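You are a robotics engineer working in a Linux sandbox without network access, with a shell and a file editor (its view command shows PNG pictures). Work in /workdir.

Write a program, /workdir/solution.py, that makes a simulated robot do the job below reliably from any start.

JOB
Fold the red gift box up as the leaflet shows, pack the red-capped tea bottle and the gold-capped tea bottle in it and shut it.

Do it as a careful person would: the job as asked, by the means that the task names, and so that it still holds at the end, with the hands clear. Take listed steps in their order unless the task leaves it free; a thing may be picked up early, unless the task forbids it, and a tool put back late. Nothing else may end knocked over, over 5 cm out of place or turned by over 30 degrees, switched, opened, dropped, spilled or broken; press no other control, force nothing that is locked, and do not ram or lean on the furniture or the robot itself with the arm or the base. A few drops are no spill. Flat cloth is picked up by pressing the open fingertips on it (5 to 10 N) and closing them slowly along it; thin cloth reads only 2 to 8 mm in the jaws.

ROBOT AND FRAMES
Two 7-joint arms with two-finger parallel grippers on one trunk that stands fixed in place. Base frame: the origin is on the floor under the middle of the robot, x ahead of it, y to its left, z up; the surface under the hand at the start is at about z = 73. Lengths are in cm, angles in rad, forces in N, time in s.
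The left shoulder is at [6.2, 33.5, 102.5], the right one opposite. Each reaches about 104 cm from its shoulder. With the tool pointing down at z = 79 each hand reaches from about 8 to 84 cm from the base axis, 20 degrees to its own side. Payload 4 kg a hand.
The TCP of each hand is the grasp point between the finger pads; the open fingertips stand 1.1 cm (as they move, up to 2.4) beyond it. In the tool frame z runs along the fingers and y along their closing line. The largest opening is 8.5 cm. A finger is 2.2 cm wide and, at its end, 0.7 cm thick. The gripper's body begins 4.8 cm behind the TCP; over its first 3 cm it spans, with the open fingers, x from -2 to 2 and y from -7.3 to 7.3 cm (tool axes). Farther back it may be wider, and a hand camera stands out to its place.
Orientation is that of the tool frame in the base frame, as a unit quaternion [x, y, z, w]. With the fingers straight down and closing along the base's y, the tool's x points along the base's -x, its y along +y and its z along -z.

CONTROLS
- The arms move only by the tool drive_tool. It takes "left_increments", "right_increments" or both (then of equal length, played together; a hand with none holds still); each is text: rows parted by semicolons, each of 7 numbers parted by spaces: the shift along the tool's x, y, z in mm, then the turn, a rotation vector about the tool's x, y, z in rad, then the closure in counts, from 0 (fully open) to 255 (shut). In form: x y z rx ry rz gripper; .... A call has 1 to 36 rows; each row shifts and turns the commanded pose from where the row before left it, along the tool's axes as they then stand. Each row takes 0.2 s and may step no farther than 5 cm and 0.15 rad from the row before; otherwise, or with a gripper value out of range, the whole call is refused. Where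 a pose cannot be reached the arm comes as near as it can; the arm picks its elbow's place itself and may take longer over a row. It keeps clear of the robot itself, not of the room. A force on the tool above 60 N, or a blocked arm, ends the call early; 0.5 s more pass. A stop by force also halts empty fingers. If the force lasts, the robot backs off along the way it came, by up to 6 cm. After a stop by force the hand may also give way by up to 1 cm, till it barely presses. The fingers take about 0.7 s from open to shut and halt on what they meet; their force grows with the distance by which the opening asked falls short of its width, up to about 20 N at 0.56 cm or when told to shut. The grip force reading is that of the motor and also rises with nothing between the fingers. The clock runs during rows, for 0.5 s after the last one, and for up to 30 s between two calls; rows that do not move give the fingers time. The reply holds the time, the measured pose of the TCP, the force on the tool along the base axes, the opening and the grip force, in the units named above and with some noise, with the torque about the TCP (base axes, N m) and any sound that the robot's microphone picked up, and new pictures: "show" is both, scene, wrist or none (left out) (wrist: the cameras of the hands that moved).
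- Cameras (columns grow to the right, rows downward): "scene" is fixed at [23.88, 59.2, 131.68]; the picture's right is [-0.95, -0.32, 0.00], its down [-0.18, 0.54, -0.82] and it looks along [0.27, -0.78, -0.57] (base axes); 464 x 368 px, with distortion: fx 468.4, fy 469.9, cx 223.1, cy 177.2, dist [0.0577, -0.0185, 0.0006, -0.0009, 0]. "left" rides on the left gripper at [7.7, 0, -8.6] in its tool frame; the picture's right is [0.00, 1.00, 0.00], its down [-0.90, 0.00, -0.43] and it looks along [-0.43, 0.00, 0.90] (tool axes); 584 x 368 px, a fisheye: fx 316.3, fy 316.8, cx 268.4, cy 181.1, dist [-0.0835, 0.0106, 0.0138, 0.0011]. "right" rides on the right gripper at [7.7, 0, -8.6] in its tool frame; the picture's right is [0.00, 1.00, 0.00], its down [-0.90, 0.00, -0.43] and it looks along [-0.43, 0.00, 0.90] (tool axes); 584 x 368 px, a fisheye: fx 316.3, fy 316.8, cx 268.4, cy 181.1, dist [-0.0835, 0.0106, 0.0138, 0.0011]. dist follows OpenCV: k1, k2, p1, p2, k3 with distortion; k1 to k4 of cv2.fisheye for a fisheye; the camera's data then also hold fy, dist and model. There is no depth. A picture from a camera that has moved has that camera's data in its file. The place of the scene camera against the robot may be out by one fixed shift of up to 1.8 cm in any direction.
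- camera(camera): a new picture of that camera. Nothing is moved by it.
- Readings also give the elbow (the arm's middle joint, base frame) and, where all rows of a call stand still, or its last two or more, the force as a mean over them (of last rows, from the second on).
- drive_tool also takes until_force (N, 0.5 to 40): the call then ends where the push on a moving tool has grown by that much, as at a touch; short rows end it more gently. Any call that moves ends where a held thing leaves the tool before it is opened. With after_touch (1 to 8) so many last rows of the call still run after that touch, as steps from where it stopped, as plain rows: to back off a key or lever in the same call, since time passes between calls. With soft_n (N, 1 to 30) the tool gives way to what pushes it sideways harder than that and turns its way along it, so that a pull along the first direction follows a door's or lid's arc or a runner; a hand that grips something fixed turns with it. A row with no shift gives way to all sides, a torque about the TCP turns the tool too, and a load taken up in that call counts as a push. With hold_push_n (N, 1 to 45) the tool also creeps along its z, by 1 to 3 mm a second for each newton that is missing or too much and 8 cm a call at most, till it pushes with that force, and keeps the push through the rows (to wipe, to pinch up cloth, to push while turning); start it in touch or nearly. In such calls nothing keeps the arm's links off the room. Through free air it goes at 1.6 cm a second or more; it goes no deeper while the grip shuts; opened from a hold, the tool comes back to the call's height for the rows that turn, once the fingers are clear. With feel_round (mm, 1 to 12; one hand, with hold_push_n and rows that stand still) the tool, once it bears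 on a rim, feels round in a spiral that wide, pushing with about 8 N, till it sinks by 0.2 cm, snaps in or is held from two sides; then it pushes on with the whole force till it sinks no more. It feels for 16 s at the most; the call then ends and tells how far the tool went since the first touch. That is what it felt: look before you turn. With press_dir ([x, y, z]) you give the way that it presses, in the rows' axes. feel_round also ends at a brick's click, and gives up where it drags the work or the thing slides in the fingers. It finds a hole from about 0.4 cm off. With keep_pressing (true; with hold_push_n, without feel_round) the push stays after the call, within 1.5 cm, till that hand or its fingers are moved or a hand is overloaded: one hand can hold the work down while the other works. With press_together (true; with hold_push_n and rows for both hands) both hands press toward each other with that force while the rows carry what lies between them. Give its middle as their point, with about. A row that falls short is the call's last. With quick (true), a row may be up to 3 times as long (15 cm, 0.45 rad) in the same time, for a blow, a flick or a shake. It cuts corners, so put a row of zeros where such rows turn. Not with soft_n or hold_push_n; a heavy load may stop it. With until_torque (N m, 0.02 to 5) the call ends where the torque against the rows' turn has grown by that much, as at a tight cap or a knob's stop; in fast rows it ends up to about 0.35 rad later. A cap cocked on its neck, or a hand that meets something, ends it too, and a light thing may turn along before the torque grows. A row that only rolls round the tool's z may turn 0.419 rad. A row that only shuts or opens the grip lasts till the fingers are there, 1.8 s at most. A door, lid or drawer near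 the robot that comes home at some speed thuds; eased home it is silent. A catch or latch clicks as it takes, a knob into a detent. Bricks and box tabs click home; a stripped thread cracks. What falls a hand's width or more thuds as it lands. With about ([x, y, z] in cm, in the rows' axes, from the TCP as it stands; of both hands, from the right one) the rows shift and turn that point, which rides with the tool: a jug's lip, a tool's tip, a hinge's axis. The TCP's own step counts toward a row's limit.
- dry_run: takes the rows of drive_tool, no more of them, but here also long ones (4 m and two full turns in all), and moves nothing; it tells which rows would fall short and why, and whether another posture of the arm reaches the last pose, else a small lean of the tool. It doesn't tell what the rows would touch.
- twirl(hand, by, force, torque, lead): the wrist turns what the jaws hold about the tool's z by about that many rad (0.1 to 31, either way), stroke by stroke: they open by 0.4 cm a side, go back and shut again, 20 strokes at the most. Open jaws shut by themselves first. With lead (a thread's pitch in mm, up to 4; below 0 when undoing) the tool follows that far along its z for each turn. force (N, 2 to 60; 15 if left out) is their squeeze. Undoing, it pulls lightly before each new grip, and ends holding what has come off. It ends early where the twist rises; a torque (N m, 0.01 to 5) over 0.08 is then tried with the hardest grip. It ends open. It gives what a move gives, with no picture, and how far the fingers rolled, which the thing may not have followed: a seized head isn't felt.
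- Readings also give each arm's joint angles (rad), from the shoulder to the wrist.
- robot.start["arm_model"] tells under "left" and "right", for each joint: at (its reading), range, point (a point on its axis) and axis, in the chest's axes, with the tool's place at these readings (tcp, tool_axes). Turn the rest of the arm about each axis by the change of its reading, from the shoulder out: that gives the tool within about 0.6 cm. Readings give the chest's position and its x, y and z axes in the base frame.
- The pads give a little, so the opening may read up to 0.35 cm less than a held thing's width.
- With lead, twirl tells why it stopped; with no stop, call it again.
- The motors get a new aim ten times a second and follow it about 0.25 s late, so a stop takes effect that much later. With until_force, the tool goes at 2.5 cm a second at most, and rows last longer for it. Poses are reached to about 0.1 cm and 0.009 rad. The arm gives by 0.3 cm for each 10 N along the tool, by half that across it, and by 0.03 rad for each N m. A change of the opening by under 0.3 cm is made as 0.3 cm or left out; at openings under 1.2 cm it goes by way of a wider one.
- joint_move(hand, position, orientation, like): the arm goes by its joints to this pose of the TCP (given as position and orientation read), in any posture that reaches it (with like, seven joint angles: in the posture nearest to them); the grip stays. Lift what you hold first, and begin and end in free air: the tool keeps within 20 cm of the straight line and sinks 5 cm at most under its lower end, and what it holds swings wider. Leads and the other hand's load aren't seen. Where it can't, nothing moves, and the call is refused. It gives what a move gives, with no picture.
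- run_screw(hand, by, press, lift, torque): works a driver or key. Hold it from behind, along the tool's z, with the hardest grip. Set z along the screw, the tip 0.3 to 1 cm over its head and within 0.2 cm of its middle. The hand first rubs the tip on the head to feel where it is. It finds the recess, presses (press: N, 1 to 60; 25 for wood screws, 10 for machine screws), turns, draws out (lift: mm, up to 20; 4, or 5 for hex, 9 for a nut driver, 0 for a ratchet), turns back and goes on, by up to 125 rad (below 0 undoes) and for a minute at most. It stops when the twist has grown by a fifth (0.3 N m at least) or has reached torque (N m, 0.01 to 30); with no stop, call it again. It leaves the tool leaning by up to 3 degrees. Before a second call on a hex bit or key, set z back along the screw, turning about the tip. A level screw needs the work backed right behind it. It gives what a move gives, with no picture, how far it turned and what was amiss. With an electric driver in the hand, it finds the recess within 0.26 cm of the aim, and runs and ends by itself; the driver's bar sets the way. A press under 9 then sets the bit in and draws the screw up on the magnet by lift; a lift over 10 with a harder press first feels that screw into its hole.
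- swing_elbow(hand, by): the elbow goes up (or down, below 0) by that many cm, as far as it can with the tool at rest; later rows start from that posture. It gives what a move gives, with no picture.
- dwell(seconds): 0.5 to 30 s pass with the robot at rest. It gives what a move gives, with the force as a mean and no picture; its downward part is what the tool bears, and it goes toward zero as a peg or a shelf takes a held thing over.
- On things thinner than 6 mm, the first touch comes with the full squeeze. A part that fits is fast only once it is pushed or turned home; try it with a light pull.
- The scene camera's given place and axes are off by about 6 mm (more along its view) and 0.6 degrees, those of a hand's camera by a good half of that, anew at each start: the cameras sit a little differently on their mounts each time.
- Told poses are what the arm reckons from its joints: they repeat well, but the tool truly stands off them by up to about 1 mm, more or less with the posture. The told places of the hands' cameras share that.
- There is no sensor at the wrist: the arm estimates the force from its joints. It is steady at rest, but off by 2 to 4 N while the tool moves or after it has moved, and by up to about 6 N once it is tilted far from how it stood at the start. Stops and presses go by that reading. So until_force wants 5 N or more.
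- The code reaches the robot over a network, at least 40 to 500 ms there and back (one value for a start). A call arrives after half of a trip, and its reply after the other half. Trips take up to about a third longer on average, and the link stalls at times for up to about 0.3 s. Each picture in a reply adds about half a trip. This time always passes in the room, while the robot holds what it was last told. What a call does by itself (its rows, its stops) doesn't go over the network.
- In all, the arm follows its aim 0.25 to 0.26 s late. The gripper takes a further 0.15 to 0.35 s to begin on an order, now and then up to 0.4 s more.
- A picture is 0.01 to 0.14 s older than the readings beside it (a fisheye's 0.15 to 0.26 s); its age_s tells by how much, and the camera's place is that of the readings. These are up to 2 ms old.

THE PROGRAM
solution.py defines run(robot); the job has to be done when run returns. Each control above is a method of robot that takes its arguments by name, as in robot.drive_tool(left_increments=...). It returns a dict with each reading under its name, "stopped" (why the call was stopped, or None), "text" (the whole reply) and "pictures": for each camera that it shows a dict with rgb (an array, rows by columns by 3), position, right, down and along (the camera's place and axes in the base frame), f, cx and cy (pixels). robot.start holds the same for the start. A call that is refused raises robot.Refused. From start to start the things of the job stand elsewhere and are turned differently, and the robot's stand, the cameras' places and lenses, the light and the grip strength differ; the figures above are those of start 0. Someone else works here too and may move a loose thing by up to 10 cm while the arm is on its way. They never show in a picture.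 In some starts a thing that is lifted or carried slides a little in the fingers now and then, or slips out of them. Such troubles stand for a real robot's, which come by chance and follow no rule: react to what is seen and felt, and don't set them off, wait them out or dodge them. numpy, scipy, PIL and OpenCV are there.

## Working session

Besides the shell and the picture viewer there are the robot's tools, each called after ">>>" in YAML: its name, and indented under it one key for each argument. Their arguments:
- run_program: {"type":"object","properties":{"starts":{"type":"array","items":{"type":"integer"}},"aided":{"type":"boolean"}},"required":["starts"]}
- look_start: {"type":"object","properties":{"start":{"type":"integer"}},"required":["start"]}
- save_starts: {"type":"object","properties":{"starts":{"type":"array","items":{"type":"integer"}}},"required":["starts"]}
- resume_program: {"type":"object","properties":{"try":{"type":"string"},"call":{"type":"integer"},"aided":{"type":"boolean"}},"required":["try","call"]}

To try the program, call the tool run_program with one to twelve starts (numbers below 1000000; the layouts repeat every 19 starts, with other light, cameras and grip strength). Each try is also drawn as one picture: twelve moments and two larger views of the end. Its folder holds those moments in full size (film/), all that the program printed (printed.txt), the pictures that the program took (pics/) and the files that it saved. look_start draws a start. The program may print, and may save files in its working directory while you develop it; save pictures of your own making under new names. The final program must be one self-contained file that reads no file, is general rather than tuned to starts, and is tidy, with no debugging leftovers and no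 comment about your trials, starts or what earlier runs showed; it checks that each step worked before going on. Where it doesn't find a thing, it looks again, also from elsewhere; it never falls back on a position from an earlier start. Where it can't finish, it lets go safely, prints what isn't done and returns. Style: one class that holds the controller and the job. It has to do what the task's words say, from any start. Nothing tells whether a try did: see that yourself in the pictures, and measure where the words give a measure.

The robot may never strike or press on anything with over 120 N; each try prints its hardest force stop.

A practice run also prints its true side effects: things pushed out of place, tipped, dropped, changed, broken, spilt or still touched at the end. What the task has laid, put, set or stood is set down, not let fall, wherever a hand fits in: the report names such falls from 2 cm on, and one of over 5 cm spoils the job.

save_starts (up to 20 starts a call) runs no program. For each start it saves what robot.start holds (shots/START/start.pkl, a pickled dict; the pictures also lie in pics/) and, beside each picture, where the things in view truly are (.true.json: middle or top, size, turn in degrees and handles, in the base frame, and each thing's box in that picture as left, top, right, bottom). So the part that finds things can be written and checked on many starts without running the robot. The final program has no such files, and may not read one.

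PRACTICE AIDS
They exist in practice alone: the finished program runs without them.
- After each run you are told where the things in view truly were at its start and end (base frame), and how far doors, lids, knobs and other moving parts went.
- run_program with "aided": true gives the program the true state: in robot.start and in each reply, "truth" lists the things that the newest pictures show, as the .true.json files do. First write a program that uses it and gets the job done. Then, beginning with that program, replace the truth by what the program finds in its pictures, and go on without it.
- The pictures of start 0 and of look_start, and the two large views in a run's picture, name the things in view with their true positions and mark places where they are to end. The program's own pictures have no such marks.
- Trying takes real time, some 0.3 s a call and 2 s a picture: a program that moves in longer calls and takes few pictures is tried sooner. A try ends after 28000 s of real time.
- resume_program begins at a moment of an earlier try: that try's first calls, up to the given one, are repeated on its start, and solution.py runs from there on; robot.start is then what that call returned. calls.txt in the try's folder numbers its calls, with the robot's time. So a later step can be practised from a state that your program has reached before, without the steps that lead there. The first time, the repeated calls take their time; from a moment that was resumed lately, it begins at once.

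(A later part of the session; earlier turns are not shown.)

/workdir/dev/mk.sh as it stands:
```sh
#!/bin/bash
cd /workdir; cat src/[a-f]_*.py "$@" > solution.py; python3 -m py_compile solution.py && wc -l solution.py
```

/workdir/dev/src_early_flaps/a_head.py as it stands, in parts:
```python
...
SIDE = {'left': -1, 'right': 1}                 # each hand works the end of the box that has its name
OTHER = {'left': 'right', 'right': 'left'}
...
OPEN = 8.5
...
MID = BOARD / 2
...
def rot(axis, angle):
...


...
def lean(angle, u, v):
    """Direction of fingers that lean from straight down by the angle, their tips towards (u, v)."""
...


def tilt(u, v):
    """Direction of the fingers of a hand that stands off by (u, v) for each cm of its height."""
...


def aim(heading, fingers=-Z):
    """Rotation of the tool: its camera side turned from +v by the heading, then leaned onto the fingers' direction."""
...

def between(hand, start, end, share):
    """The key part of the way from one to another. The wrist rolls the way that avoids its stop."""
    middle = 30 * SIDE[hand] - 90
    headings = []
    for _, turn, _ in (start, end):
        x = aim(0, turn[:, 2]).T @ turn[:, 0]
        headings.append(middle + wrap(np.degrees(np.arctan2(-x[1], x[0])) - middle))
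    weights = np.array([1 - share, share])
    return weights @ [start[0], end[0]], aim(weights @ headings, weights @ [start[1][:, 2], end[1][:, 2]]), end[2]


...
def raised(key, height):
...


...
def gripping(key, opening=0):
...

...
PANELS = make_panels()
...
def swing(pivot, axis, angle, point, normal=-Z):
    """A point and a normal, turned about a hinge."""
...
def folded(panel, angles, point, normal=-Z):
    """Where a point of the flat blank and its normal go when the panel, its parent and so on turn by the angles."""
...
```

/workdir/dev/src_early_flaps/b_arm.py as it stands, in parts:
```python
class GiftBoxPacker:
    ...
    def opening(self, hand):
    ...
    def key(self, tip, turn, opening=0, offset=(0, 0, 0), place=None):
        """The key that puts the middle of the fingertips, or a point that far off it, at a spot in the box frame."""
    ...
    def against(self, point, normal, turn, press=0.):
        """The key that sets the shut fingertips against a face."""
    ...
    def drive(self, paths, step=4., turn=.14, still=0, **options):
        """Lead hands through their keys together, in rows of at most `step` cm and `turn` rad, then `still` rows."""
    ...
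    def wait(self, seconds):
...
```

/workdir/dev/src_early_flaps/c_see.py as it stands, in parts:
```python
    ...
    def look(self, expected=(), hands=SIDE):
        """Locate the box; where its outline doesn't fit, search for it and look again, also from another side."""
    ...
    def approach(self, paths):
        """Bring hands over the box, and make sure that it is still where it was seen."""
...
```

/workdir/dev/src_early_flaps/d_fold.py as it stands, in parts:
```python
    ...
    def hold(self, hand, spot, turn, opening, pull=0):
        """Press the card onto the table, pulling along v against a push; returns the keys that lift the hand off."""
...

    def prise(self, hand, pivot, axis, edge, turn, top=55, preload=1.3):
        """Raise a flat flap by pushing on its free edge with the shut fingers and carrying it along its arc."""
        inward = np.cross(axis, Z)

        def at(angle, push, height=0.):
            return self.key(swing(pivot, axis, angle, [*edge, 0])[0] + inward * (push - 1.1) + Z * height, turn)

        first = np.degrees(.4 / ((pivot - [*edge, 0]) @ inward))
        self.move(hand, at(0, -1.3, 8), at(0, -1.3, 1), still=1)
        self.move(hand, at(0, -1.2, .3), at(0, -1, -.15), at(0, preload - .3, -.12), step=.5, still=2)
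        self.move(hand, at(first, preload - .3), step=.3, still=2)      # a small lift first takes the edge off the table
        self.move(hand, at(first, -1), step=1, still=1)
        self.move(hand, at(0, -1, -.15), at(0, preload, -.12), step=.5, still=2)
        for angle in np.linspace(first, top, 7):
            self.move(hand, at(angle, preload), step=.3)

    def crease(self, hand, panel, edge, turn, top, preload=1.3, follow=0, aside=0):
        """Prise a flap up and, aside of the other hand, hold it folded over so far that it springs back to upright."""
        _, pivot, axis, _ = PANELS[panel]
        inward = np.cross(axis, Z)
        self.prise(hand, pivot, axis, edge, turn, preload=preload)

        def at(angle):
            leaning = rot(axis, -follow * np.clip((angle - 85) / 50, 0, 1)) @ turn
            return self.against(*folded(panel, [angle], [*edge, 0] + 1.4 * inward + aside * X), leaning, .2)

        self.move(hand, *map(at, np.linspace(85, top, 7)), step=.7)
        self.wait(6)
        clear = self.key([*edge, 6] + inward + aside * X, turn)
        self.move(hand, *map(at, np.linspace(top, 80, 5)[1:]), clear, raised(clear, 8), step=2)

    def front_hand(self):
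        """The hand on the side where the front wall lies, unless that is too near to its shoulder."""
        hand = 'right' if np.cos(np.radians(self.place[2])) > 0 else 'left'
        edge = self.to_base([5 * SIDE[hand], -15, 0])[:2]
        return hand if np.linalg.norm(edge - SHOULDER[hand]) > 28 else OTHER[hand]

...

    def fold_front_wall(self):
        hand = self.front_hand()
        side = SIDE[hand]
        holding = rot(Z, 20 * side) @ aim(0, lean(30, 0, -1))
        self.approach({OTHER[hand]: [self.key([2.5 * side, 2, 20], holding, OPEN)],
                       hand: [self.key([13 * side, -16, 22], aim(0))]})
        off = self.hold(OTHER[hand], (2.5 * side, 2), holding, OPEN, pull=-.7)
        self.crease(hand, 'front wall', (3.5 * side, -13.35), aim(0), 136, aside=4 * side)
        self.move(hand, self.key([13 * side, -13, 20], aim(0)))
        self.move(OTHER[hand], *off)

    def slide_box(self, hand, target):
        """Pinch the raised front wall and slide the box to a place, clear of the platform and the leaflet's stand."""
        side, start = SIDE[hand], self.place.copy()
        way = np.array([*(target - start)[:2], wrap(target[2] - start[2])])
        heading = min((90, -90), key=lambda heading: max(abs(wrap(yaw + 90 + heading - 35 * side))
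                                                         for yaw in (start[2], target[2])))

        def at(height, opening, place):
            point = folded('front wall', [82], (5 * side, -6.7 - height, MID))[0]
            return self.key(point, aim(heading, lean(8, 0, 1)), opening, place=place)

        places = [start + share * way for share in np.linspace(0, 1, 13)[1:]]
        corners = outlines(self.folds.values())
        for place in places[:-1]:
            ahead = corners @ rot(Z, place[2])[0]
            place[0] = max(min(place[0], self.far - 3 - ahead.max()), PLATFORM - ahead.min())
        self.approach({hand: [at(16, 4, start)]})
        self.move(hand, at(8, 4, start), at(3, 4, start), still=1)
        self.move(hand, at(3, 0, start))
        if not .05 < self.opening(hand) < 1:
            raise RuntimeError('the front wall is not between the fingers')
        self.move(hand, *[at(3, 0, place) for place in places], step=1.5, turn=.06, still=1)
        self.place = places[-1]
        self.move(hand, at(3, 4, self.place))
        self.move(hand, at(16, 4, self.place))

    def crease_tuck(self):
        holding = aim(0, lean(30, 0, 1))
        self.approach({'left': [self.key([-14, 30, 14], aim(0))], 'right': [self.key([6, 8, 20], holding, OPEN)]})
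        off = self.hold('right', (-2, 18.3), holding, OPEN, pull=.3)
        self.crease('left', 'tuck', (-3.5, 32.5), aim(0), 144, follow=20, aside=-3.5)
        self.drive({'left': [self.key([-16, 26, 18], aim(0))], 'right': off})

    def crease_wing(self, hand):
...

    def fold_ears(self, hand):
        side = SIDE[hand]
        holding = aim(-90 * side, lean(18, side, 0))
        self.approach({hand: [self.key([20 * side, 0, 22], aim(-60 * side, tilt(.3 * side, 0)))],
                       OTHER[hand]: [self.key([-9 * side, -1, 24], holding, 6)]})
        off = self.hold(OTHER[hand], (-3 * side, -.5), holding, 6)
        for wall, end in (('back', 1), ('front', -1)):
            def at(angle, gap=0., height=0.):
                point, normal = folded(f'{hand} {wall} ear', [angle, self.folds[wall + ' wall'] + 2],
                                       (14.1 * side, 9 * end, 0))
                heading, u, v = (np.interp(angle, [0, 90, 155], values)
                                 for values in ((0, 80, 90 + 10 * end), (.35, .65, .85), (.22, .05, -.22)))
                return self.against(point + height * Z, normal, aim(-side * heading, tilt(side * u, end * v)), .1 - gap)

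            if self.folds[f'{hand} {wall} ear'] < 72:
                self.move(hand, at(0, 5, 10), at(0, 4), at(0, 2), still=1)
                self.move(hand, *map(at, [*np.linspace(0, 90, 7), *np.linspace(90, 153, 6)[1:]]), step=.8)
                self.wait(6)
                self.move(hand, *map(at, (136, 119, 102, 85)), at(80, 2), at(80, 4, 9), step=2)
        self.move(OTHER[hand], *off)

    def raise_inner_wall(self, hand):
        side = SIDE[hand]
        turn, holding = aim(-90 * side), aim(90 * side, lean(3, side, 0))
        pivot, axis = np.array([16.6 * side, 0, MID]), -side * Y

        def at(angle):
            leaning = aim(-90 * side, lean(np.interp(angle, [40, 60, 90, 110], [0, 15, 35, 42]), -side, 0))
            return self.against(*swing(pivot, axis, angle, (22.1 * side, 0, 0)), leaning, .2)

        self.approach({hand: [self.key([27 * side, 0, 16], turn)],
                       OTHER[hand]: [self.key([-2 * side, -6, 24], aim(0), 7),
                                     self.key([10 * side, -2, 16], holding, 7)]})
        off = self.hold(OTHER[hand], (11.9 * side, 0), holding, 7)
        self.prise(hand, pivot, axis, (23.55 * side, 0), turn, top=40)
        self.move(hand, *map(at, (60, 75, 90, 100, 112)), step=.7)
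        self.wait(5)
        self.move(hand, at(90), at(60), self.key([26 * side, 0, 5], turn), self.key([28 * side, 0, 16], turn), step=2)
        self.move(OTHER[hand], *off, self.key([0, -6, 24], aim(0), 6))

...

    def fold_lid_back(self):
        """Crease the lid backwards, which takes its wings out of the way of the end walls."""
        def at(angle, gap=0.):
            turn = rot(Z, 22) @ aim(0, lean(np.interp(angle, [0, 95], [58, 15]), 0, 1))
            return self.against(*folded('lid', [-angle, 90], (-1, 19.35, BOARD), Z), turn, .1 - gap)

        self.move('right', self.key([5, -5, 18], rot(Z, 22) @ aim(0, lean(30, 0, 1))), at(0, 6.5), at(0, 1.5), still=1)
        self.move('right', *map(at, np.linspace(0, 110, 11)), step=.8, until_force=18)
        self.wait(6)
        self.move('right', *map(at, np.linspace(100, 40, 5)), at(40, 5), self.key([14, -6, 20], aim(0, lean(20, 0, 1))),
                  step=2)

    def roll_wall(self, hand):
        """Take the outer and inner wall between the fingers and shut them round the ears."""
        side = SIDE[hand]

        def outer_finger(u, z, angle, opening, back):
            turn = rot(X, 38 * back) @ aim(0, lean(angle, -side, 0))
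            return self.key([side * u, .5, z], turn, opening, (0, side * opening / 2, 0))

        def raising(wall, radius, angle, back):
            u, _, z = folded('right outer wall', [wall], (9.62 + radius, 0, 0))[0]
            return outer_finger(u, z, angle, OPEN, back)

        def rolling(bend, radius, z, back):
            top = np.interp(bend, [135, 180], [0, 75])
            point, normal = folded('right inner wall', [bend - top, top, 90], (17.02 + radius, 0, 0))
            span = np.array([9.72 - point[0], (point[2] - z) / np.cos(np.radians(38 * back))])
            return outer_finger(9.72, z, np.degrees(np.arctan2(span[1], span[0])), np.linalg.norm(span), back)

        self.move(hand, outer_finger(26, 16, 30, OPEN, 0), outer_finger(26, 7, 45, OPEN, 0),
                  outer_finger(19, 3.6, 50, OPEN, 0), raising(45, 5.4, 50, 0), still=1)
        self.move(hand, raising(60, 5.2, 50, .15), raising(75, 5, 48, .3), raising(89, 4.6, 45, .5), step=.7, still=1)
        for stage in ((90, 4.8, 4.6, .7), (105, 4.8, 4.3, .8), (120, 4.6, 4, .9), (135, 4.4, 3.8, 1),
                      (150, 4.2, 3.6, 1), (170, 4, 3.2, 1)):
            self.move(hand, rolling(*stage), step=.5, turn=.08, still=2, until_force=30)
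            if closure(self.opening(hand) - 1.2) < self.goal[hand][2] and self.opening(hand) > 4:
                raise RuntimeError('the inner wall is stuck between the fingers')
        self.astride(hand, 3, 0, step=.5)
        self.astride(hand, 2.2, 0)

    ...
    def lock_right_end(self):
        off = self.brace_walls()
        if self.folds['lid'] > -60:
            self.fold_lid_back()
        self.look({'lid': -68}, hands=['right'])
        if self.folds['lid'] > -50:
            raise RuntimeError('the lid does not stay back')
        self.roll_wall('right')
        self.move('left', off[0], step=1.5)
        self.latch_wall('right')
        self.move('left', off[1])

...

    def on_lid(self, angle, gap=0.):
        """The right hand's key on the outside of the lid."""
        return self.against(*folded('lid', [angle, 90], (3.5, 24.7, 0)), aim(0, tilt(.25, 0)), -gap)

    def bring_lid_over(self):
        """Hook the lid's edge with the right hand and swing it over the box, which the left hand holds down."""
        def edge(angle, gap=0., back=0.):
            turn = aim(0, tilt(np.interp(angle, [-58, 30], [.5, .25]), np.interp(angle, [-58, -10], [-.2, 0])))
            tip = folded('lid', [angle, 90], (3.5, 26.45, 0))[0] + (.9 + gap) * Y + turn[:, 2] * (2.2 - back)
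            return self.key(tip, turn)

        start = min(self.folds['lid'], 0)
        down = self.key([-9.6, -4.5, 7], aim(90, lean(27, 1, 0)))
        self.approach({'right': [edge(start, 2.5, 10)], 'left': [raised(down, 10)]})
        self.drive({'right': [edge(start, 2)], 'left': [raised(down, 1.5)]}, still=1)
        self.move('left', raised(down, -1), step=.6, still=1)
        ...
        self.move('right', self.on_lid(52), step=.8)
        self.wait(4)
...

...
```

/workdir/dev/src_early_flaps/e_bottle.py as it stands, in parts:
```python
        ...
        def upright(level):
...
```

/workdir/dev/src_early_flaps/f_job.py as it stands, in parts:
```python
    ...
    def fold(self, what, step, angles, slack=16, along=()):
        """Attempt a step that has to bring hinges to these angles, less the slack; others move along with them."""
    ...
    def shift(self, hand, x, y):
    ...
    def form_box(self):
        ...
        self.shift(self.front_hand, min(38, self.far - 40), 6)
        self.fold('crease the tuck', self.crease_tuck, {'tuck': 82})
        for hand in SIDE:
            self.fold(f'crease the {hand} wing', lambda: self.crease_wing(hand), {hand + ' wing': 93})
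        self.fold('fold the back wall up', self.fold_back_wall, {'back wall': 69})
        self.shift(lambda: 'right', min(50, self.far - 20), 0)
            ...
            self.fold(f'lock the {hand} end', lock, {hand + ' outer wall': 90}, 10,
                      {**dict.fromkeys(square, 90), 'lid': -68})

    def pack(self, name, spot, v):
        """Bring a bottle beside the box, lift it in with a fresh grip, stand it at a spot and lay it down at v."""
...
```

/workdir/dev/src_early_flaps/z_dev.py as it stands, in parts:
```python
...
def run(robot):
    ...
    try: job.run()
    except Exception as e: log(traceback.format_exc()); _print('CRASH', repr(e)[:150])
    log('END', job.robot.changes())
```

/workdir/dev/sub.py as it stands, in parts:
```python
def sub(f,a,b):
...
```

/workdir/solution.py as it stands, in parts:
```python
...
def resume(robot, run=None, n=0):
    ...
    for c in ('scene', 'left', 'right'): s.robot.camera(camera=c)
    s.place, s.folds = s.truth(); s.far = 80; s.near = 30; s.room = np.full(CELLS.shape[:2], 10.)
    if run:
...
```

```bash
cd /workdir && cat > /tmp/r.py <<'EOF'
@guarded
def run(robot):
    s = self = resume(robot, '077_start893', 89)
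    mv = s.move
    def move(hand, *keys, **o): mv(hand, *keys, show='scene', **o)
    holding = aim(0, lean(38, -.6, -1))
    pivot = PANELS['back wall'][1]

    def pinch(angle, opening=0, height=2.5):
        wall = 82 - .4 * angle
        tip = folded('front wall', [wall], (-5, -6.7 - height, MID))[0]
        return self.key(swing(pivot, -X, angle, tip)[0], rot(X, 90 - wall - angle) @ aim(90), opening)

    self.approach({'left': [pinch(0, 4, 16)], 'right': [self.key([12, 12, 18], holding)]})
    s.move = move
    self.move('left', pinch(0, 4, 8), pinch(0, 4), still=1)
    self.move('left', pinch(0))
    off = self.hold('right', (4, 10.2), holding, 0)
    for a in (10, 20, 30, 45, 60, 75, 85, 95): self.move('left', pinch(a), step=1.2)
    self.wait(4)
    self.move('left', *map(pinch, (80, 65, 50)), step=2, still=1)
    self.move('right', off[0], self.key([24, 10, 18], holding))
    self.move('left', *map(pinch, (40, 30, 20, 10, 0)), step=2, still=1)
    self.move('left', pinch(0, 4))
    self.move('left', pinch(0, 4, 16))
    s.look({'back wall': 48})
EOF
dev/mk.sh src/z_dev.py src/r.py /tmp/r.py
```

```text
1354 solution.py
```

>>> resume_program:
  try: "077_start893"
  call: 89
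  aided: true

```text
start 893: the program ran to its end; ended at 296 s after 26 calls; force stops 0; side effects: none; picture: runs/083_start893/film.png
truly, at the start (base frame, cm): red gift box middle [31.9, -11.8, 73.1], turned -88.0 degrees; red-capped tea bottle middle [47.5, 17.4, 80.3], turned -165.0 degrees; red gift box inside top [32.3, -11.8, 73.3], turned -88.0 degrees; gold-capped tea bottle middle [58.3, -36.6, 80.3], turned 162.0 degrees; gold bottle cap middle [58.3, -36.6, 87.2], turned 162.0 degrees; red bottle cap middle [47.5, 17.4, 87.2], turned -165.0 degrees; red gift box left lid wing middle [51.6, -0.1, 73.1], turned to 0.0 degrees (shut 90.0, open 0.0); red gift box right back ear middle [42.3, -23.8, 73.1], turned to 0.0 degrees (shut 90.0, open 0.0); red gift box right lid wing middle [52.4, -22.1, 73.1], turned to 0.0 degrees (shut 90.0, open 0.0); red gift box right inner wall middle [32.7, -32.1, 73.1], turned to 0.0 degrees (shut 90.0, open 0.0); red gift box left back ear middle [41.4, 0.9, 73.1], turned to 0.0 degrees (shut 90.0, open 0.0); red gift box right wall top middle [32.5, -28.5, 73.1], turned to 0.0 degrees (shut 90.0, open 0.0); red gift box right outer wall middle [32.4, -24.8, 73.1], turned to 0.0 degrees (shut 90.0, open 0.0); red gift box left inner wall middle [31.1, 8.5, 73.1], turned to 0.0 degrees (shut 90.0, open 0.0); red gift box lid middle [51.8, -11.1, 73.1], turned to -0.0 degrees (shut 90.0, open 0.0); red gift box left wall top middle [31.3, 4.9, 73.1], turned to 0.0 degrees (shut 90.0, open 0.0)
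truly, at the end (base frame, cm): red gift box middle [29.4, 6.0, 73.1], turned -90.0 degrees; red-capped tea bottle middle [63.0, 45.1, 80.3], turned -165.0 degrees; red gift box inside top [29.8, 6.0, 73.3], turned -90.0 degrees; gold-capped tea bottle middle [62.8, -45.1, 80.3], turned 161.0 degrees; red gift box right lid wing middle [46.1, -5.0, 82.0], turned to 0.2 degrees (shut 90.0, open 0.0); red gift box left front ear middle [22.0, 18.3, 76.3], turned to -0.9 degrees (shut 90.0, open 0.0); red gift box right front ear middle [22.0, -6.4, 76.3], turned to -0.9 degrees (shut 90.0, open 0.0); red gift box right back ear middle [38.5, -6.3, 75.3], turned to 0.5 degrees (shut 90.0, open 0.0); red gift box left inner wall middle [29.3, 26.3, 73.2], turned to -0.0 degrees (shut 90.0, open 0.0); red gift box left wall top middle [29.3, 22.7, 73.2], turned to -0.0 degrees (shut 90.0, open 0.0); red gift box left lid wing middle [46.1, 17.0, 82.0], turned to 0.2 degrees (shut 90.0, open 0.0); red gift box left outer wall middle [29.3, 19.0, 73.2], turned to 0.4 degrees (shut 90.0, open 0.0); red gift box right inner wall middle [29.4, -14.3, 73.2], turned to -0.0 degrees (shut 90.0, open 0.0); red gift box right wall top middle [29.4, -10.7, 73.2], turned to -0.0 degrees (shut 90.0, open 0.0); red gift box tuck flap middle [53.2, 6.0, 88.1], turned to 0.0 degrees (shut 90.0, open 0.0); red gift box lid middle [46.0, 6.0, 81.9], turned to -0.0 degrees (shut 90.0, open 0.0)
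truly, parts that move: red gift box left lid wing turns from 90 (shut) to 0 (open) degrees: 0 at the start, 0 to 0.2 on the way, 0.2 at the end; red gift box right back ear turns from 90 (shut) to 0 (open) degrees: 0 at the start, 0 to 0.5 on the way, 0.5 at the end; red gift box right lid wing turns from 90 (shut) to 0 (open) degrees: 0 at the start, 0 to 0.2 on the way, 0.2 at the end; red gift box right inner wall turns from 90 (shut) to 0 (open) degrees: 0 at the start, 0 to 0 on the way, -0 at the end; red gift box left back ear turns from 90 (shut) to 0 (open) degrees: 0 at the start, 0 to 0.2 on the way, 0.2 at the end; red gift box right wall top turns from 90 (shut) to 0 (open) degrees: 0 at the start, 0 to 0 on the way, -0 at the end; red gift box right outer wall turns from 90 (shut) to 0 (open) degrees: 0 at the start, 0 to 1 on the way, 0.4 at the end; red gift box left inner wall turns from 90 (shut) to 0 (open) degrees: 0 at the start, 0 to 0 on the way, -0 at the end
```

```bash
cd /workdir && tail -n +7 runs/083_start893/log.txt | cut -c1-150
```

```text
[93 248s] approach:596 L(-5.0 -9.0 16.0) F(-0 0 2) o4.00 R(12.0 12.0 18.0) F(-1 1 4) | 
    V hover shift 0.00 gain 1.000
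[94 251s] run:1344 L(-5.0 -7.2 2.5) F(-1 0 1) o4.00 J4=2.47 | 
[95 253s] run:1345 L(-5.1 -7.1 2.6) F(0 1 2) o0.30 J4=2.47 | fwall=82
[96 255s] hold:635 R(4.0 10.2 2.6) F(-2 1 2) | 
[97 258s] hold:636 R(4.0 10.2 0.8) F(7 -5 34) | 
[98 259s] run:1347 L(-5.1 -6.7 4.9) F(-2 3 -2) o0.30 J4=2.38 | @29.5,6.0,-90 t10 bwall=10 fwall=78
[99 261s] run:1347 L(-5.1 -5.9 7.1) F(-1 2 -1) o0.30 | @29.8,6.0,-90 t19 bwall=19 fwall=74
[100 262s] run:1347 L(-5.1 -4.7 9.2) F(-1 2 -2) o0.30 | @30.2,6.0,-90 t29 bwall=29 fwall=71
[101 264s] run:1347 L(-5.1 -2.2 11.9) F(-2 -1 -1) o0.30 | @31.3,6.0,-90 t44 bwall=44 fwall=65
[102 266s] run:1347 L(-5.1 1.0 13.9) F(-4 1 -2) o0.30 | @32.7,6.0,-90 t60 bwall=59 fwall=59
[103 267s] run:1347 L(-5.1 4.5 15.0) F(-3 0 -1) o0.30 | @34.3,6.1,-90 t75 bwall=74 fwall=53
[104 269s] run:1347 L(-5.1 7.0 15.3) F(-4 2 0) o0.33 J6=1.92 | @35.5,6.1,-90 t85 bwall=84 fwall=49
[105 270s] run:1347 L(-5.1 9.6 15.1) F(-2 1 0) o0.33 J6=2.06 | @36.7,6.1,-90 t95 bwall=95 fwall=45
[106 275s] run:1348 | 
[107 278s] run:1349 L(-5.1 -1.1 12.7) F(-4 1 2) o0.30 | @31.8,6.1,-90 t50 bwall=50 fwall=62
[108 280s] run:1350 R(24.0 9.9 18.1) F(-3 1 2) | @31.8,6.0,-90 t49
[109 283s] run:1351 L(-5.1 -7.2 2.6) F(1 -1 6) o0.30 J4=2.47 | @29.4,6.0,-90 bwall=41 fwall=82
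[110 285s] run:1352 L(-5.0 -7.2 2.6) F(-2 0 1) o4.00 J4=2.47 | fwall=79
[111 287s] run:1353 L(-5.1 -9.0 16.0) F(0 -0 0) o4.00 | 
[112 290s] rise:336 L(-17.4 -4.6 31.6) F(-2 1 -1) J4=2.38 R(17.6 2.8 32.4) F(-0 4 1) | 
[113 294s] straighten:343 L(-17.4 -4.6 31.6) F(-2 2 1) J4=2.38 | 
[114 295s] straighten:343 R(17.6 2.7 32.4) F(1 3 2) | 
[115 296s] take:571 L(-17.4 -4.6 31.6) F(-2 2 1) J4=2.38 R(17.6 2.8 32.4) F(1 3 2) | 
    V box 29.3,5.9,270.0 err -0.09 -0.12 0.0 agree 0.76 bwall=42(41)
```

```bash
cd /workdir && cat > /tmp/ed.py <<'EOF'
import sys; sys.path.insert(0,'dev')
from sub import sub
s=open('src/d_fold.py').read()
def cut(a,b): return s[s.index(a):s.index(b)]
old=cut("    def crease_tuck(self):","    def fold_ears(self, hand):")
sub('d_fold.py',old,'''    def crease_back_wall(self):
        """Hold the back wall down and swing the bottom up by the front wall, which leaves the lid unbent."""
        holding = aim(0, lean(38, -.6, -1))

        def at(angle, opening=0, height=3):
            wall = 82 - .42 * angle
            tip = folded('front wall', [wall], (-4.5, -6.7 - height, MID))[0]
            turn = rot(X, 90 - wall - angle) @ aim(90, lean(20, 1, 0))
            return self.key(folded('back wall', [-angle], tip)[0], turn, opening)

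        self.approach({'left': [at(0, 4, 16)], 'right': [self.key([12, 12, 22], holding)]})
        self.move('left', at(0, 4, 8), at(0, 4), still=1)
        self.pinch('left', 'front wall')
        off = self.hold('right', (4, 10.2), holding, 0)
        self.move('left', *map(at, np.linspace(0, 96, 9)[1:]), step=1.2)
        self.wait(5)
        self.move('left', *map(at, (80, 65, 50)), step=2, still=1)
        self.move('right', off[0], self.key([24, 10, 18], holding))
        self.move('left', *map(at, (40, 30, 20, 10, 0)), step=2, still=1)
        slipped = self.opening('left') < .05
        self.move('left', at(0, 4))
        self.move('left', at(0, 4, 16))
        if slipped:                                             # the bottom may still be up: press it down
            self.move('right', *self.hold('right', (14, 0), BESIDE, 0))

    def fold_back_wall(self):
        """Push the back wall over from behind, first by the edge of the tuck and then by the lid."""
        def edge(angle):
            return self.key(folded('back wall', [angle], (-2, 32.5, 0))[0] + [0, .9, -3], aim(0))

        def face(angle, radius):
            return self.against(*folded('back wall', [angle], (-2, 6.7 + radius, 0)), aim(0))

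        start = self.folds['back wall'] - 10
        self.approach({'left': [self.key([-16, 26, 28], aim(0)), raised(edge(start), 8)],
                       'right': [self.key([18, -1, 18], BESIDE)]})
        off = self.hold('right', (14, 0), BESIDE, 0)
        over = [face(96, 20), face(108, 16), face(120, 14), face(130, 11), face(136, 9)]
        self.move('left', *map(edge, np.linspace(start, 88, 6)), *over, step=1.5)
        self.wait(6)
        self.move('left', *over[3::-1], *map(edge, (88, 75, 62)), raised(edge(60), 7), step=2.5)
        self.drive({'left': [self.key([-22, 18, 28], aim(0))], 'right': [off[0], self.key([22, -1, 18], BESIDE)]})

''')
old=cut("    def crease(self, hand","    def front_hand")
sub('d_fold.py',old,'''    def pinch(self, hand, panel):
        self.move(hand, gripping(self.goal[hand]))
        if not .05 < self.opening(hand) < 1:
            raise RuntimeError(f'the {panel} is not between the fingers')

''')
old=cut("    def fold_front_wall(self):","    def slide_box")
sub('d_fold.py',old,'''    def fold_front_wall(self):
        """Prise the wall up and, aside of the other hand, hold it folded over so far that it springs back upright."""
        hand = self.front_hand()
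        side = SIDE[hand]
        holding, clear = rot(Z, 20 * side) @ aim(0, lean(30, 0, -1)), self.key([7.5 * side, -12.35, 6], aim(0))

        def at(angle):
            return self.against(*folded('front wall', [angle], (7.5 * side, -11.95, 0)), aim(0), .2)

        self.approach({OTHER[hand]: [self.key([2.5 * side, 2, 20], holding, OPEN)],
                       hand: [self.key([13 * side, -16, 22], aim(0))]})
        off = self.hold(OTHER[hand], (2.5 * side, 2), holding, OPEN, pull=-.7)
        self.prise(hand, *PANELS['front wall'][1:3], (3.5 * side, -13.35), aim(0), 55)
        self.move(hand, *map(at, np.linspace(85, 136, 7)), step=.7)
        self.wait(6)
        self.move(hand, *map(at, (122, 108, 94, 80)), clear, raised(clear, 8), step=2)
        self.move(hand, self.key([13 * side, -13, 20], aim(0)))
        self.move(OTHER[hand], *off)

''')
sub('d_fold.py','def prise(self, hand, pivot, axis, edge, turn, top=55, preload=1.3):','def prise(self, hand, pivot, axis, edge, turn, top, preload=1.3):')
sub('d_fold.py','turn, top=40)','turn, 40)')
sub('d_fold.py','''        self.move(hand, at(3, 0, start))
        if not .05 < self.opening(hand) < 1:
            raise RuntimeError('the front wall is not between the fingers')
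''','''        self.pinch(hand, 'front wall')
''')
old=cut("    def fold_lid_back(self):","    def roll_wall")
sub('d_fold.py',old,'')
sub('d_fold.py','''        if self.folds['lid'] > -60:
            self.fold_lid_back()
        self.look({'lid': -68}, hands=['right'])
        if self.folds['lid'] > -50:
            raise RuntimeError('the lid does not stay back')
''','''        self.look(hands=['right'])
''')
sub('d_fold.py','''    def on_lid(self, angle''','''    def fold_wing(self, hand):
        """Push a wing of the upright lid round from behind, while the other hand holds the bottom down."""
        side, holding = SIDE[hand], aim(0, lean(15, 0, 1))

        def at(angle, gap=0.):
            lid = self.folds['lid'] + 9 * np.cos(np.radians(angle)) * min(angle / 15, 1)    # the lid gives a little
            u, v = (np.interp(angle, [0, 90, 150], values) for values in ((1.2, 1.2, .8), (.25, -.3, -.9)))
            return self.against(*folded(hand + ' wing', [angle, lid, 90], (12.4 * side, 17.9, 0)),
                                aim(0, tilt(side * u, v)), -gap)

        beside = self.key([20 * side, 9, 15], aim(0, tilt(1.2 * side, 0)))
        self.approach({hand: [raised(beside, 6)], OTHER[hand]: [self.key([-6 * side, -7, 22], holding, 6)]})
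        off = self.hold(OTHER[hand], (-2 * side, -2), holding, 6)
        self.move(hand, self.key([17 * side, 11, 12], beside[1]), at(0, 2.5), still=1)
        self.move(hand, *map(at, np.linspace(0, 148, 11)), step=.8)
        self.wait(6)
        self.move(hand, *map(at, (130, 110, 90)), at(80, 2), beside, step=2)
        self.move(OTHER[hand], *off)

    def hold_corner(self):
        """The left hand's key on top of the left end wall, clear of the lid."""
        return self.key([-9.6, -4.5, 7], aim(90, lean(27, 1, 0)))

    def fold_tuck(self):
        """Pinch the tuck and take it back and down, which folds it in and also opens the lid wide."""
        def at(lid, tuck, opening=0, radius=2.6):
            tip = folded('tuck', [tuck, lid, 90], (0, 26.45 + radius, MID))[0]
            return self.key(tip, rot(X, lid + tuck) @ aim(-90), opening)

        start, end, rest = np.array([[self.folds['lid'], self.folds['tuck']], [-110, 144], [-62, 85]])
        down = self.hold_corner()
        self.approach({'right': [at(*start, 5, 11)], 'left': [raised(down, 10)]})
        self.move('left', raised(down, 1.5), still=1)
        self.move('left', raised(down, -1), step=.6, still=1)
        self.move('right', at(*start, 5), still=1)
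        self.pinch('right', 'tuck')
        self.move('right', *[at(*angles) for angles in np.linspace(start, end, 10)], step=1.2)
        self.wait(6)
        self.move('right', *[at(*angles) for angles in np.linspace(end, rest, 5)], step=2, still=1)
        self.move('right', at(*rest, 4))
        self.drive({'right': [at(*rest, 4, 12)], 'left': [raised(down, 10)]})

    def on_lid(self, angle''')
sub('d_fold.py','''        start = min(self.folds['lid'], 0)
        down = self.key([-9.6, -4.5, 7], aim(90, lean(27, 1, 0)))
''','''        start, down = min(self.folds['lid'], 0), self.hold_corner()
''')
sub('f_job.py','''        self.fold('crease the tuck', self.crease_tuck, {'tuck': 82})
        for hand in SIDE:
            self.fold(f'crease the {hand} wing', lambda: self.crease_wing(hand), {hand + ' wing': 93})
''','''        self.fold('crease the back wall', self.crease_back_wall, {'back wall': 42}, 10)
''')
sub('f_job.py','''10,
                      {**dict.fromkeys(square, 90), 'lid': -68})
''','''10, dict.fromkeys(square, 90))
        for hand in SIDE:
            self.fold(f'fold the {hand} wing in', lambda: self.fold_wing(hand), {hand + ' wing': 87})
        self.fold('fold the tuck in', self.fold_tuck, {'tuck': 85}, along={'lid': -62})
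''')
sub('a_head.py','''def between(hand''','''BESIDE = aim(0, lean(46, -1, -.25))             # holds the blank down from the right, clear of the lid's swing


def between(hand''')
sub('d_fold.py',"self.move(hand, self.key([17 * side, 11, 12], beside[1]), at(0, 2.5), still=1)","self.move(hand, beside, at(0, 3), still=1)")
sub('d_fold.py',"beside = self.key([20 * side, 9, 15]","beside = self.key([19 * side, 10, 14]")
EOF
python3 /tmp/ed.py
cat >> src/r.py <<'EOF'
def watchful(s):
    """one key a call, each with the truth"""
    mv = s.move
    def move(hand, *keys, **o):
        if 'show' in o: return mv(hand, *keys, **o)
        still = o.pop('still', 0)
        for i, k in enumerate(keys): mv(hand, k, show='scene', still=still if i == len(keys) - 1 else 0, **o)
    s.move = move
EOF
cat > /tmp/r.py <<'EOF'
@guarded
def run(robot):
    s = self = resume(robot, '077_start893', 89); s.far = 69.5
    self.fold('crease the back wall', self.crease_back_wall, {'back wall': 42}, 10)
    watchful(s)
    self.fold('fold the back wall up', self.fold_back_wall, {'back wall': 69})
    del s.move
    self.shift(lambda: 'right', min(50, self.far - 20), 0)
    watchful(s)
    self.fold('fold ears', lambda: self.fold_ears('right'), {'right back ear': 88, 'right front ear': 88})
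EOF
dev/mk.sh src/z_dev.py src/r.py /tmp/r.py
```

```text
1364 solution.py
```

>>> resume_program:
  try: "077_start893"
  call: 89
  aided: true

```text
start 893: the program ran to its end; ended at 328 s after 45 calls; force stops 0; side effects: none; picture: runs/084_start893/film.png
truly, at the start (base frame, cm): red gift box middle [31.9, -11.8, 73.1], turned -88.0 degrees; red-capped tea bottle middle [47.5, 17.4, 80.3], turned -165.0 degrees; red gift box inside top [32.3, -11.8, 73.3], turned -88.0 degrees; gold-capped tea bottle middle [58.3, -36.6, 80.3], turned 162.0 degrees; gold bottle cap middle [58.3, -36.6, 87.2], turned 162.0 degrees; red bottle cap middle [47.5, 17.4, 87.2], turned -165.0 degrees; red gift box left lid wing middle [51.6, -0.1, 73.1], turned to 0.0 degrees (shut 90.0, open 0.0); red gift box right back ear middle [42.3, -23.8, 73.1], turned to 0.0 degrees (shut 90.0, open 0.0); red gift box right lid wing middle [52.4, -22.1, 73.1], turned to 0.0 degrees (shut 90.0, open 0.0); red gift box right inner wall middle [32.7, -32.1, 73.1], turned to 0.0 degrees (shut 90.0, open 0.0); red gift box left back ear middle [41.4, 0.9, 73.1], turned to 0.0 degrees (shut 90.0, open 0.0); red gift box right wall top middle [32.5, -28.5, 73.1], turned to 0.0 degrees (shut 90.0, open 0.0); red gift box right outer wall middle [32.4, -24.8, 73.1], turned to 0.0 degrees (shut 90.0, open 0.0); red gift box left inner wall middle [31.1, 8.5, 73.1], turned to 0.0 degrees (shut 90.0, open 0.0); red gift box lid middle [51.8, -11.1, 73.1], turned to -0.0 degrees (shut 90.0, open 0.0); red gift box left wall top middle [31.3, 4.9, 73.1], turned to 0.0 degrees (shut 90.0, open 0.0)
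truly, at the end (base frame, cm): red gift box middle [29.5, 6.1, 73.2], turned -90.0 degrees; red-capped tea bottle middle [63.0, 45.1, 80.3], turned -165.0 degrees; red gift box inside top [29.9, 6.1, 73.3], turned -90.0 degrees; gold-capped tea bottle middle [62.8, -45.1, 80.3], turned 161.0 degrees; red gift box left front ear middle [22.2, 18.4, 76.3], turned to -0.9 degrees (shut 90.0, open 0.0); red gift box right front ear middle [22.1, -6.3, 76.3], turned to -0.9 degrees (shut 90.0, open 0.0); red gift box left inner wall middle [29.5, 26.4, 73.2], turned to -0.0 degrees (shut 90.0, open 0.0); red gift box left wall top middle [29.5, 22.7, 73.2], turned to -0.0 degrees (shut 90.0, open 0.0); red gift box left outer wall middle [29.5, 19.1, 73.2], turned to 0.2 degrees (shut 90.0, open 0.0); red gift box right inner wall middle [29.5, -14.3, 73.2], turned to 0.0 degrees (shut 90.0, open 0.0); red gift box right wall top middle [29.5, -10.6, 73.2], turned to 0.0 degrees (shut 90.0, open 0.0); red gift box right outer wall middle [29.5, -6.9, 73.2], turned to 0.0 degrees (shut 90.0, open 0.0); red gift box front wall middle [22.2, 6.1, 76.4], turned to 78.7 degrees (shut 90.0, open 0.0); red gift box right back ear middle [39.4, -6.3, 73.2], turned to 0.0 degrees (shut 90.0, open 0.0); red gift box left back ear middle [39.5, 18.4, 73.2], turned to 0.2 degrees (shut 90.0, open 0.0); red gift box right lid wing middle [49.6, -5.0, 73.2], turned to 0.0 degrees (shut 90.0, open 0.0)
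truly, parts that move: red gift box left lid wing turns from 90 (shut) to 0 (open) degrees: 0 at the start, 0 to 0 on the way, 0 at the end; red gift box right back ear turns from 90 (shut) to 0 (open) degrees: 0 at the start, 0 to 0 on the way, 0 at the end; red gift box right lid wing turns from 90 (shut) to 0 (open) degrees: 0 at the start, 0 to 0 on the way, 0 at the end; red gift box right inner wall turns from 90 (shut) to 0 (open) degrees: 0 at the start, 0 to 0 on the way, 0 at the end; red gift box left back ear turns from 90 (shut) to 0 (open) degrees: 0 at the start, 0 to 0.2 on the way, 0.2 at the end; red gift box right wall top turns from 90 (shut) to 0 (open) degrees: 0 at the start, 0 to 0 on the way, 0 at the end; red gift box right outer wall turns from 90 (shut) to 0 (open) degrees: 0 at the start, 0 to 0 on the way, 0 at the end; red gift box left inner wall turns from 90 (shut) to 0 (open) degrees: 0 at the start, 0 to 0 on the way, -0 at the end
While trying to crease the back wall: a pose was out of reach.
While trying to crease the back wall: a pose was out of reach.
While trying to crease the back wall: a pose was out of reach.
While trying to crease the back wall: a pose was out of reach.
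While trying to crease the back wall: a pose was out of reach.
While trying to crease the back wall: a pose was out of reach.
While trying to crease the back wall: a pose was out of reach.
CRASH RuntimeError('could not crease the back wall')
```

```bash
cd /workdir && tail -n +7 runs/084_start893/log.txt | grep -v "straighten\|rise:" | cut -c1-130 | head -100
```

```text
[93 247s] approach:599 L(-9.9 -7.1 22.4) F(-2 2 0) o4.00 J4=2.53 R(13.8 8.9 25.3) F(-1 1 3) | 
   ! left hand out of reach, approached as far as the arm can: row 8 (row 8: the arm would meet the robot's body; short by 1.6 cm 
PRINT While trying to crease the back wall: a pose was out of reach.
[94 250s] withdraw:363 L(-10.0 -7.3 22.8) F(-2 2 1) o5.99 J4=2.53 R(13.8 8.8 25.3) F(-1 1 3) | 
[98 256s] take:574 L(-17.4 -4.5 31.6) F(0 0 -1) J4=2.38 R(17.6 2.8 32.4) F(-0 5 1) | 
    V box 29.5,6.0,270.0 err 0.03 -0.13 -0.0 agree 0.77 bwall=0(0)
[99 259s] approach:599 L(-9.8 -7.2 22.5) F(0 1 -0) o4.00 J4=2.53 R(13.8 8.9 25.3) F(-2 1 3) | 
   ! left hand out of reach, approached as far as the arm can: row 8 (row 8: the arm would meet the robot's body; short by 1.6 cm 
PRINT While trying to crease the back wall: a pose was out of reach.
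[100 262s] withdraw:363 L(-9.9 -7.2 22.8) F(-1 1 -1) o5.99 J4=2.53 R(13.8 8.9 25.3) F(-2 2 3) | 
[104 268s] take:574 L(-17.4 -4.5 31.6) F(-2 2 -0) J4=2.38 R(17.6 2.8 32.4) F(1 4 1) | 
    V box 29.5,6.0,270.0 err 0.03 -0.13 -0.0 agree 0.75 bwall=0(0)
[105 271s] approach:599 L(-9.8 -7.1 22.4) F(-1 2 1) o4.00 J4=2.53 R(13.9 8.9 25.4) F(-0 1 3) | 
   ! left hand out of reach, approached as far as the arm can: row 8 (row 8: the arm would meet the robot's body; short by 1.5 cm 
PRINT While trying to crease the back wall: a pose was out of reach.
[106 274s] withdraw:363 L(-9.9 -7.2 22.7) F(-1 1 1) o5.99 J4=2.53 R(13.9 8.9 25.4) F(-0 1 3) | 
[110 280s] take:574 L(-17.4 -4.5 31.5) F(-2 1 -0) J4=2.38 R(17.6 2.8 32.3) F(0 2 2) | 
    V box 29.5,6.0,270.0 err 0.03 -0.13 -0.0 agree 0.75 bwall=0(0)
[111 283s] approach:599 L(-9.8 -7.2 22.5) F(-2 2 -1) o4.00 J4=2.53 R(13.7 8.9 25.3) F(0 2 2) | 
   ! left hand out of reach, approached as far as the arm can: row 8 (row 8: the arm would meet the robot's body; short by 1.6 cm 
PRINT While trying to crease the back wall: a pose was out of reach.
[112 286s] withdraw:363 L(-10.0 -7.2 22.8) F(-2 2 -1) o5.99 J4=2.53 R(13.8 8.8 25.3) F(0 2 2) | 
[116 292s] take:574 L(-17.4 -4.5 31.6) F(-1 2 -1) J4=2.38 R(17.6 2.8 32.4) F(1 2 2) | 
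    V box 29.5,6.0,269.9 err 0.04 -0.12 -0.1 agree 0.74 bwall=0(0)
[117 294s] approach:599 L(-9.8 -7.1 22.4) F(-0 1 1) o4.00 J4=2.53 R(13.8 8.9 25.3) F(-0 1 4) | 
   ! left hand out of reach, approached as far as the arm can: row 8 (row 8: the arm would meet the robot's body; short by 1.6 cm 
PRINT While trying to crease the back wall: a pose was out of reach.
[118 297s] withdraw:363 L(-9.9 -7.2 22.7) F(-0 1 1) o5.99 J4=2.53 R(13.8 8.9 25.3) F(-0 0 4) | 
[122 304s] take:574 L(-17.4 -4.6 31.5) F(-1 1 -0) J4=2.38 R(17.5 2.8 32.4) F(-0 3 2) | 
    V box 29.5,6.0,269.9 err 0.02 -0.12 -0.1 agree 0.78 bwall=0(0)
[123 306s] approach:599 L(-9.7 -7.1 22.4) F(-3 1 -0) o4.00 J4=2.53 R(13.8 8.8 25.3) F(-1 2 3) | 
   ! left hand out of reach, approached as far as the arm can: row 8 (row 8: the arm would meet the robot's body; short by 1.5 cm 
PRINT While trying to crease the back wall: a pose was out of reach.
[124 309s] withdraw:363 L(-9.9 -7.2 22.7) F(-3 1 -0) o5.99 J4=2.53 R(13.8 8.8 25.3) F(-1 2 3) | 
[128 315s] take:574 L(-17.4 -4.5 31.5) F(-2 2 -1) J4=2.38 R(17.6 2.7 32.5) F(-1 4 1) | 
    V box 29.5,6.0,270.0 err 0.03 -0.11 -0.0 agree 0.78 bwall=0(0)
[129 318s] approach:599 L(-9.8 -7.1 22.4) F(-2 3 -0) o4.00 J4=2.53 R(13.8 8.9 25.3) F(0 3 2) | 
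   ! left hand out of reach, approached as far as the arm can: row 8 (row 8: the arm would meet the robot's body; short by 1.5 cm 
PRINT While trying to crease the back wall: a pose was out of reach.
[130 321s] withdraw:363 L(-9.9 -7.2 22.7) F(-2 2 -0) o5.99 J4=2.53 R(13.8 8.8 25.3) F(0 2 2) | 
[134 328s] take:574 L(-17.4 -4.5 31.5) F(-1 2 0) J4=2.38 R(17.6 2.7 32.5) F(-1 4 0) | 
    V box 29.5,6.0,270.0 err 0.02 -0.15 -0.0 agree 0.76 bwall=0(0)
Traceback (most recent call last):
  File "solution.py", line 1344, in run
    try: f(robot)
         ~^^^^^^^
  File "solution.py", line 1358, in run
    self.fold('crease the back wall', self.crease_back_wall, {'back wall': 42}, 10)
    ~~~~~~~~~^^^^^^^^^^^^^^^^^^^^^^^^^^^^^^^^^^^^^^^^^^^^^^^^^^^^^^^^^^^^^^^^^^^^^^
  File "solution.py", line 1161, in fold
    self.attempt(what, step, lambda: self.look({**angles, **dict(along)}),
    ~~~~~~~~~~~~^^^^^^^^^^^^^^^^^^^^^^^^^^^^^^^^^^^^^^^^^^^^^^^^^^^^^^^^^^
  File "solution.py", line 1157, in attempt
    raise RuntimeError(f'could not {what}')
RuntimeError: could not crease the back wall
```

```bash
cd /workdir && cat > /tmp/ed.py <<'EOF'
import sys; sys.path.insert(0,'dev')
from sub import sub
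s=open('src/d_fold.py').read()
def cut(a,b): return s[s.index(a):s.index(b)]
old=cut("    def crease_back_wall(self):","    def fold_back_wall")
sub('d_fold.py',old,'''    def crease_back_wall(self):
        """Hold the back wall down and swing the bottom up by the front wall, which leaves the lid unbent."""
        holding = aim(0, lean(38, .6, -1))

        def at(angle, opening=0, height=2.5):
            wall = 82 - .42 * angle
            tip = folded('front wall', [wall], (5, -6.7 - height, MID))[0]
            return self.key(folded('back wall', [-angle], tip)[0], rot(X, 90 - wall - angle) @ aim(-90), opening)

        self.approach({'right': [at(0, 4, 16)], 'left': [self.key([-12, 12, 22], holding)]})
        self.move('right', at(0, 4, 8), at(0, 4), still=1)
        self.pinch('right', 'front wall')
        off = self.hold('left', (-4, 10.2), holding, 0)
        self.move('right', *map(at, np.linspace(0, 96, 9)[1:]), step=1.2)
        self.wait(5)
        self.move('right', *map(at, (80, 65, 50)), step=2, still=1)
        self.move('left', off[0], self.key([-24, 10, 18], holding))
        self.move('right', *map(at, (40, 30, 20, 10, 0)), step=2, still=1)
        slipped = self.opening('right') < .15
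        self.move('right', at(0, 4))
        self.move('right', at(0, 4, 16))
        if slipped:                                             # the bottom may still be up: press it down
            self.move('right', *self.hold('right', (14, 0), BESIDE, 0))

''')
EOF
python3 /tmp/ed.py; sed -i 's/^    s.place, s.folds = s.truth(); s.far/    s.attempt = lambda what, step, look, done, tries=2: GiftBoxPacker.attempt(s, what, step, look, done, min(tries, 2))\n&/' src/r.py; sed -i 's/log(traceback.format_exc()); _print/log(traceback.format_exc()[-300:]); _print/' src/r.py
dev/mk.sh src/z_dev.py src/r.py /tmp/r.py
```

```text
1364 solution.py
```

>>> resume_program:
  try: "077_start893"
  call: 89
  aided: true

```text
start 893: the program ran to its end; ended at 499 s after 127 calls; force stops 1, the hardest at 60 N; side effects: none; picture: runs/085_start893/film.png
truly, at the start (base frame, cm): red gift box middle [31.9, -11.8, 73.1], turned -88.0 degrees; red-capped tea bottle middle [47.5, 17.4, 80.3], turned -165.0 degrees; red gift box inside top [32.3, -11.8, 73.3], turned -88.0 degrees; gold-capped tea bottle middle [58.3, -36.6, 80.3], turned 162.0 degrees; gold bottle cap middle [58.3, -36.6, 87.2], turned 162.0 degrees; red bottle cap middle [47.5, 17.4, 87.2], turned -165.0 degrees; red gift box left lid wing middle [51.6, -0.1, 73.1], turned to 0.0 degrees (shut 90.0, open 0.0); red gift box right back ear middle [42.3, -23.8, 73.1], turned to 0.0 degrees (shut 90.0, open 0.0); red gift box right lid wing middle [52.4, -22.1, 73.1], turned to 0.0 degrees (shut 90.0, open 0.0); red gift box right inner wall middle [32.7, -32.1, 73.1], turned to 0.0 degrees (shut 90.0, open 0.0); red gift box left back ear middle [41.4, 0.9, 73.1], turned to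 0.0 degrees (shut 90.0, open 0.0); red gift box right wall top middle [32.5, -28.5, 73.1], turned to 0.0 degrees (shut 90.0, open 0.0); red gift box right outer wall middle [32.4, -24.8, 73.1], turned to 0.0 degrees (shut 90.0, open 0.0); red gift box left inner wall middle [31.1, 8.5, 73.1], turned to 0.0 degrees (shut 90.0, open 0.0); red gift box lid middle [51.8, -11.1, 73.1], turned to -0.0 degrees (shut 90.0, open 0.0); red gift box left wall top middle [31.3, 4.9, 73.1], turned to 0.0 degrees (shut 90.0, open 0.0)
truly, at the end (base frame, cm): red gift box middle [48.3, 1.4, 73.1], turned -93.0 degrees; red-capped tea bottle middle [63.0, 45.1, 80.3], turned -165.0 degrees; red gift box inside top [48.7, 1.4, 73.3], turned -93.0 degrees; gold-capped tea bottle middle [62.8, -45.1, 80.3], turned 161.0 degrees; red gift box right lid wing middle [63.8, -10.5, 81.9], turned to -11.4 degrees (shut 90.0, open 0.0); red gift box left front ear middle [41.4, 14.2, 76.2], turned to -0.8 degrees (shut 90.0, open 0.0); red gift box right back ear middle [53.6, -8.4, 77.5], turned to 85.8 degrees (shut 90.0, open 0.0); red gift box right front ear middle [43.0, -7.8, 77.1], turned to 86.5 degrees (shut 90.0, open 0.0); red gift box left lid wing middle [64.9, 11.5, 82.3], turned to 0.2 degrees (shut 90.0, open 0.0); red gift box lid middle [64.1, 0.5, 82.2], turned to -28.0 degrees (shut 90.0, open 0.0); red gift box left wall top middle [49.3, 18.1, 73.2], turned to -0.0 degrees (shut 90.0, open 0.0); red gift box left inner wall middle [49.6, 21.7, 73.2], turned to -0.0 degrees (shut 90.0, open 0.0); red gift box left outer wall middle [49.1, 14.4, 73.2], turned to 0.0 degrees (shut 90.0, open 0.0); red gift box right inner wall middle [47.1, -18.9, 73.2], turned to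 0.0 degrees (shut 90.0, open 0.0); red gift box left back ear middle [57.4, 13.2, 75.9], turned to -0.0 degrees (shut 90.0, open 0.0); red gift box right wall top middle [47.3, -15.2, 73.2], turned to 0.5 degrees (shut 90.0, open 0.0)
truly, parts that move: red gift box left lid wing turns from 90 (shut) to 0 (open) degrees: 0 at the start, 0 to 0.3 on the way, 0.2 at the end; red gift box right back ear turns from 90 (shut) to 0 (open) degrees: 0 at the start, 0 to 146 on the way, 85.8 at the end; red gift box right lid wing turns from 90 (shut) to 0 (open) degrees: 0 at the start, -19.7 to 0.1 on the way, -11.4 at the end; red gift box right inner wall turns from 90 (shut) to 0 (open) degrees: 0 at the start, 0 to 0.1 on the way, 0 at the end; red gift box left back ear turns from 90 (shut) to 0 (open) degrees: 0 at the start, 0 to 0.6 on the way, -0 at the end; red gift box right wall top turns from 90 (shut) to 0 (open) degrees: 0 at the start, 0 to 0.7 on the way, 0.5 at the end; red gift box right outer wall turns from 90 (shut) to 0 (open) degrees: 0 at the start, -0.1 to 1.1 on the way, 0 at the end; red gift box left inner wall turns from 90 (shut) to 0 (open) degrees: 0 at the start, 0 to 0 on the way, -0 at the end
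While trying to fold ears: stopped in row 3 (left hand): the force on the tool passed its limit at 60 N (the readings are from after the stop); the commanded pose is now the measured one.
```

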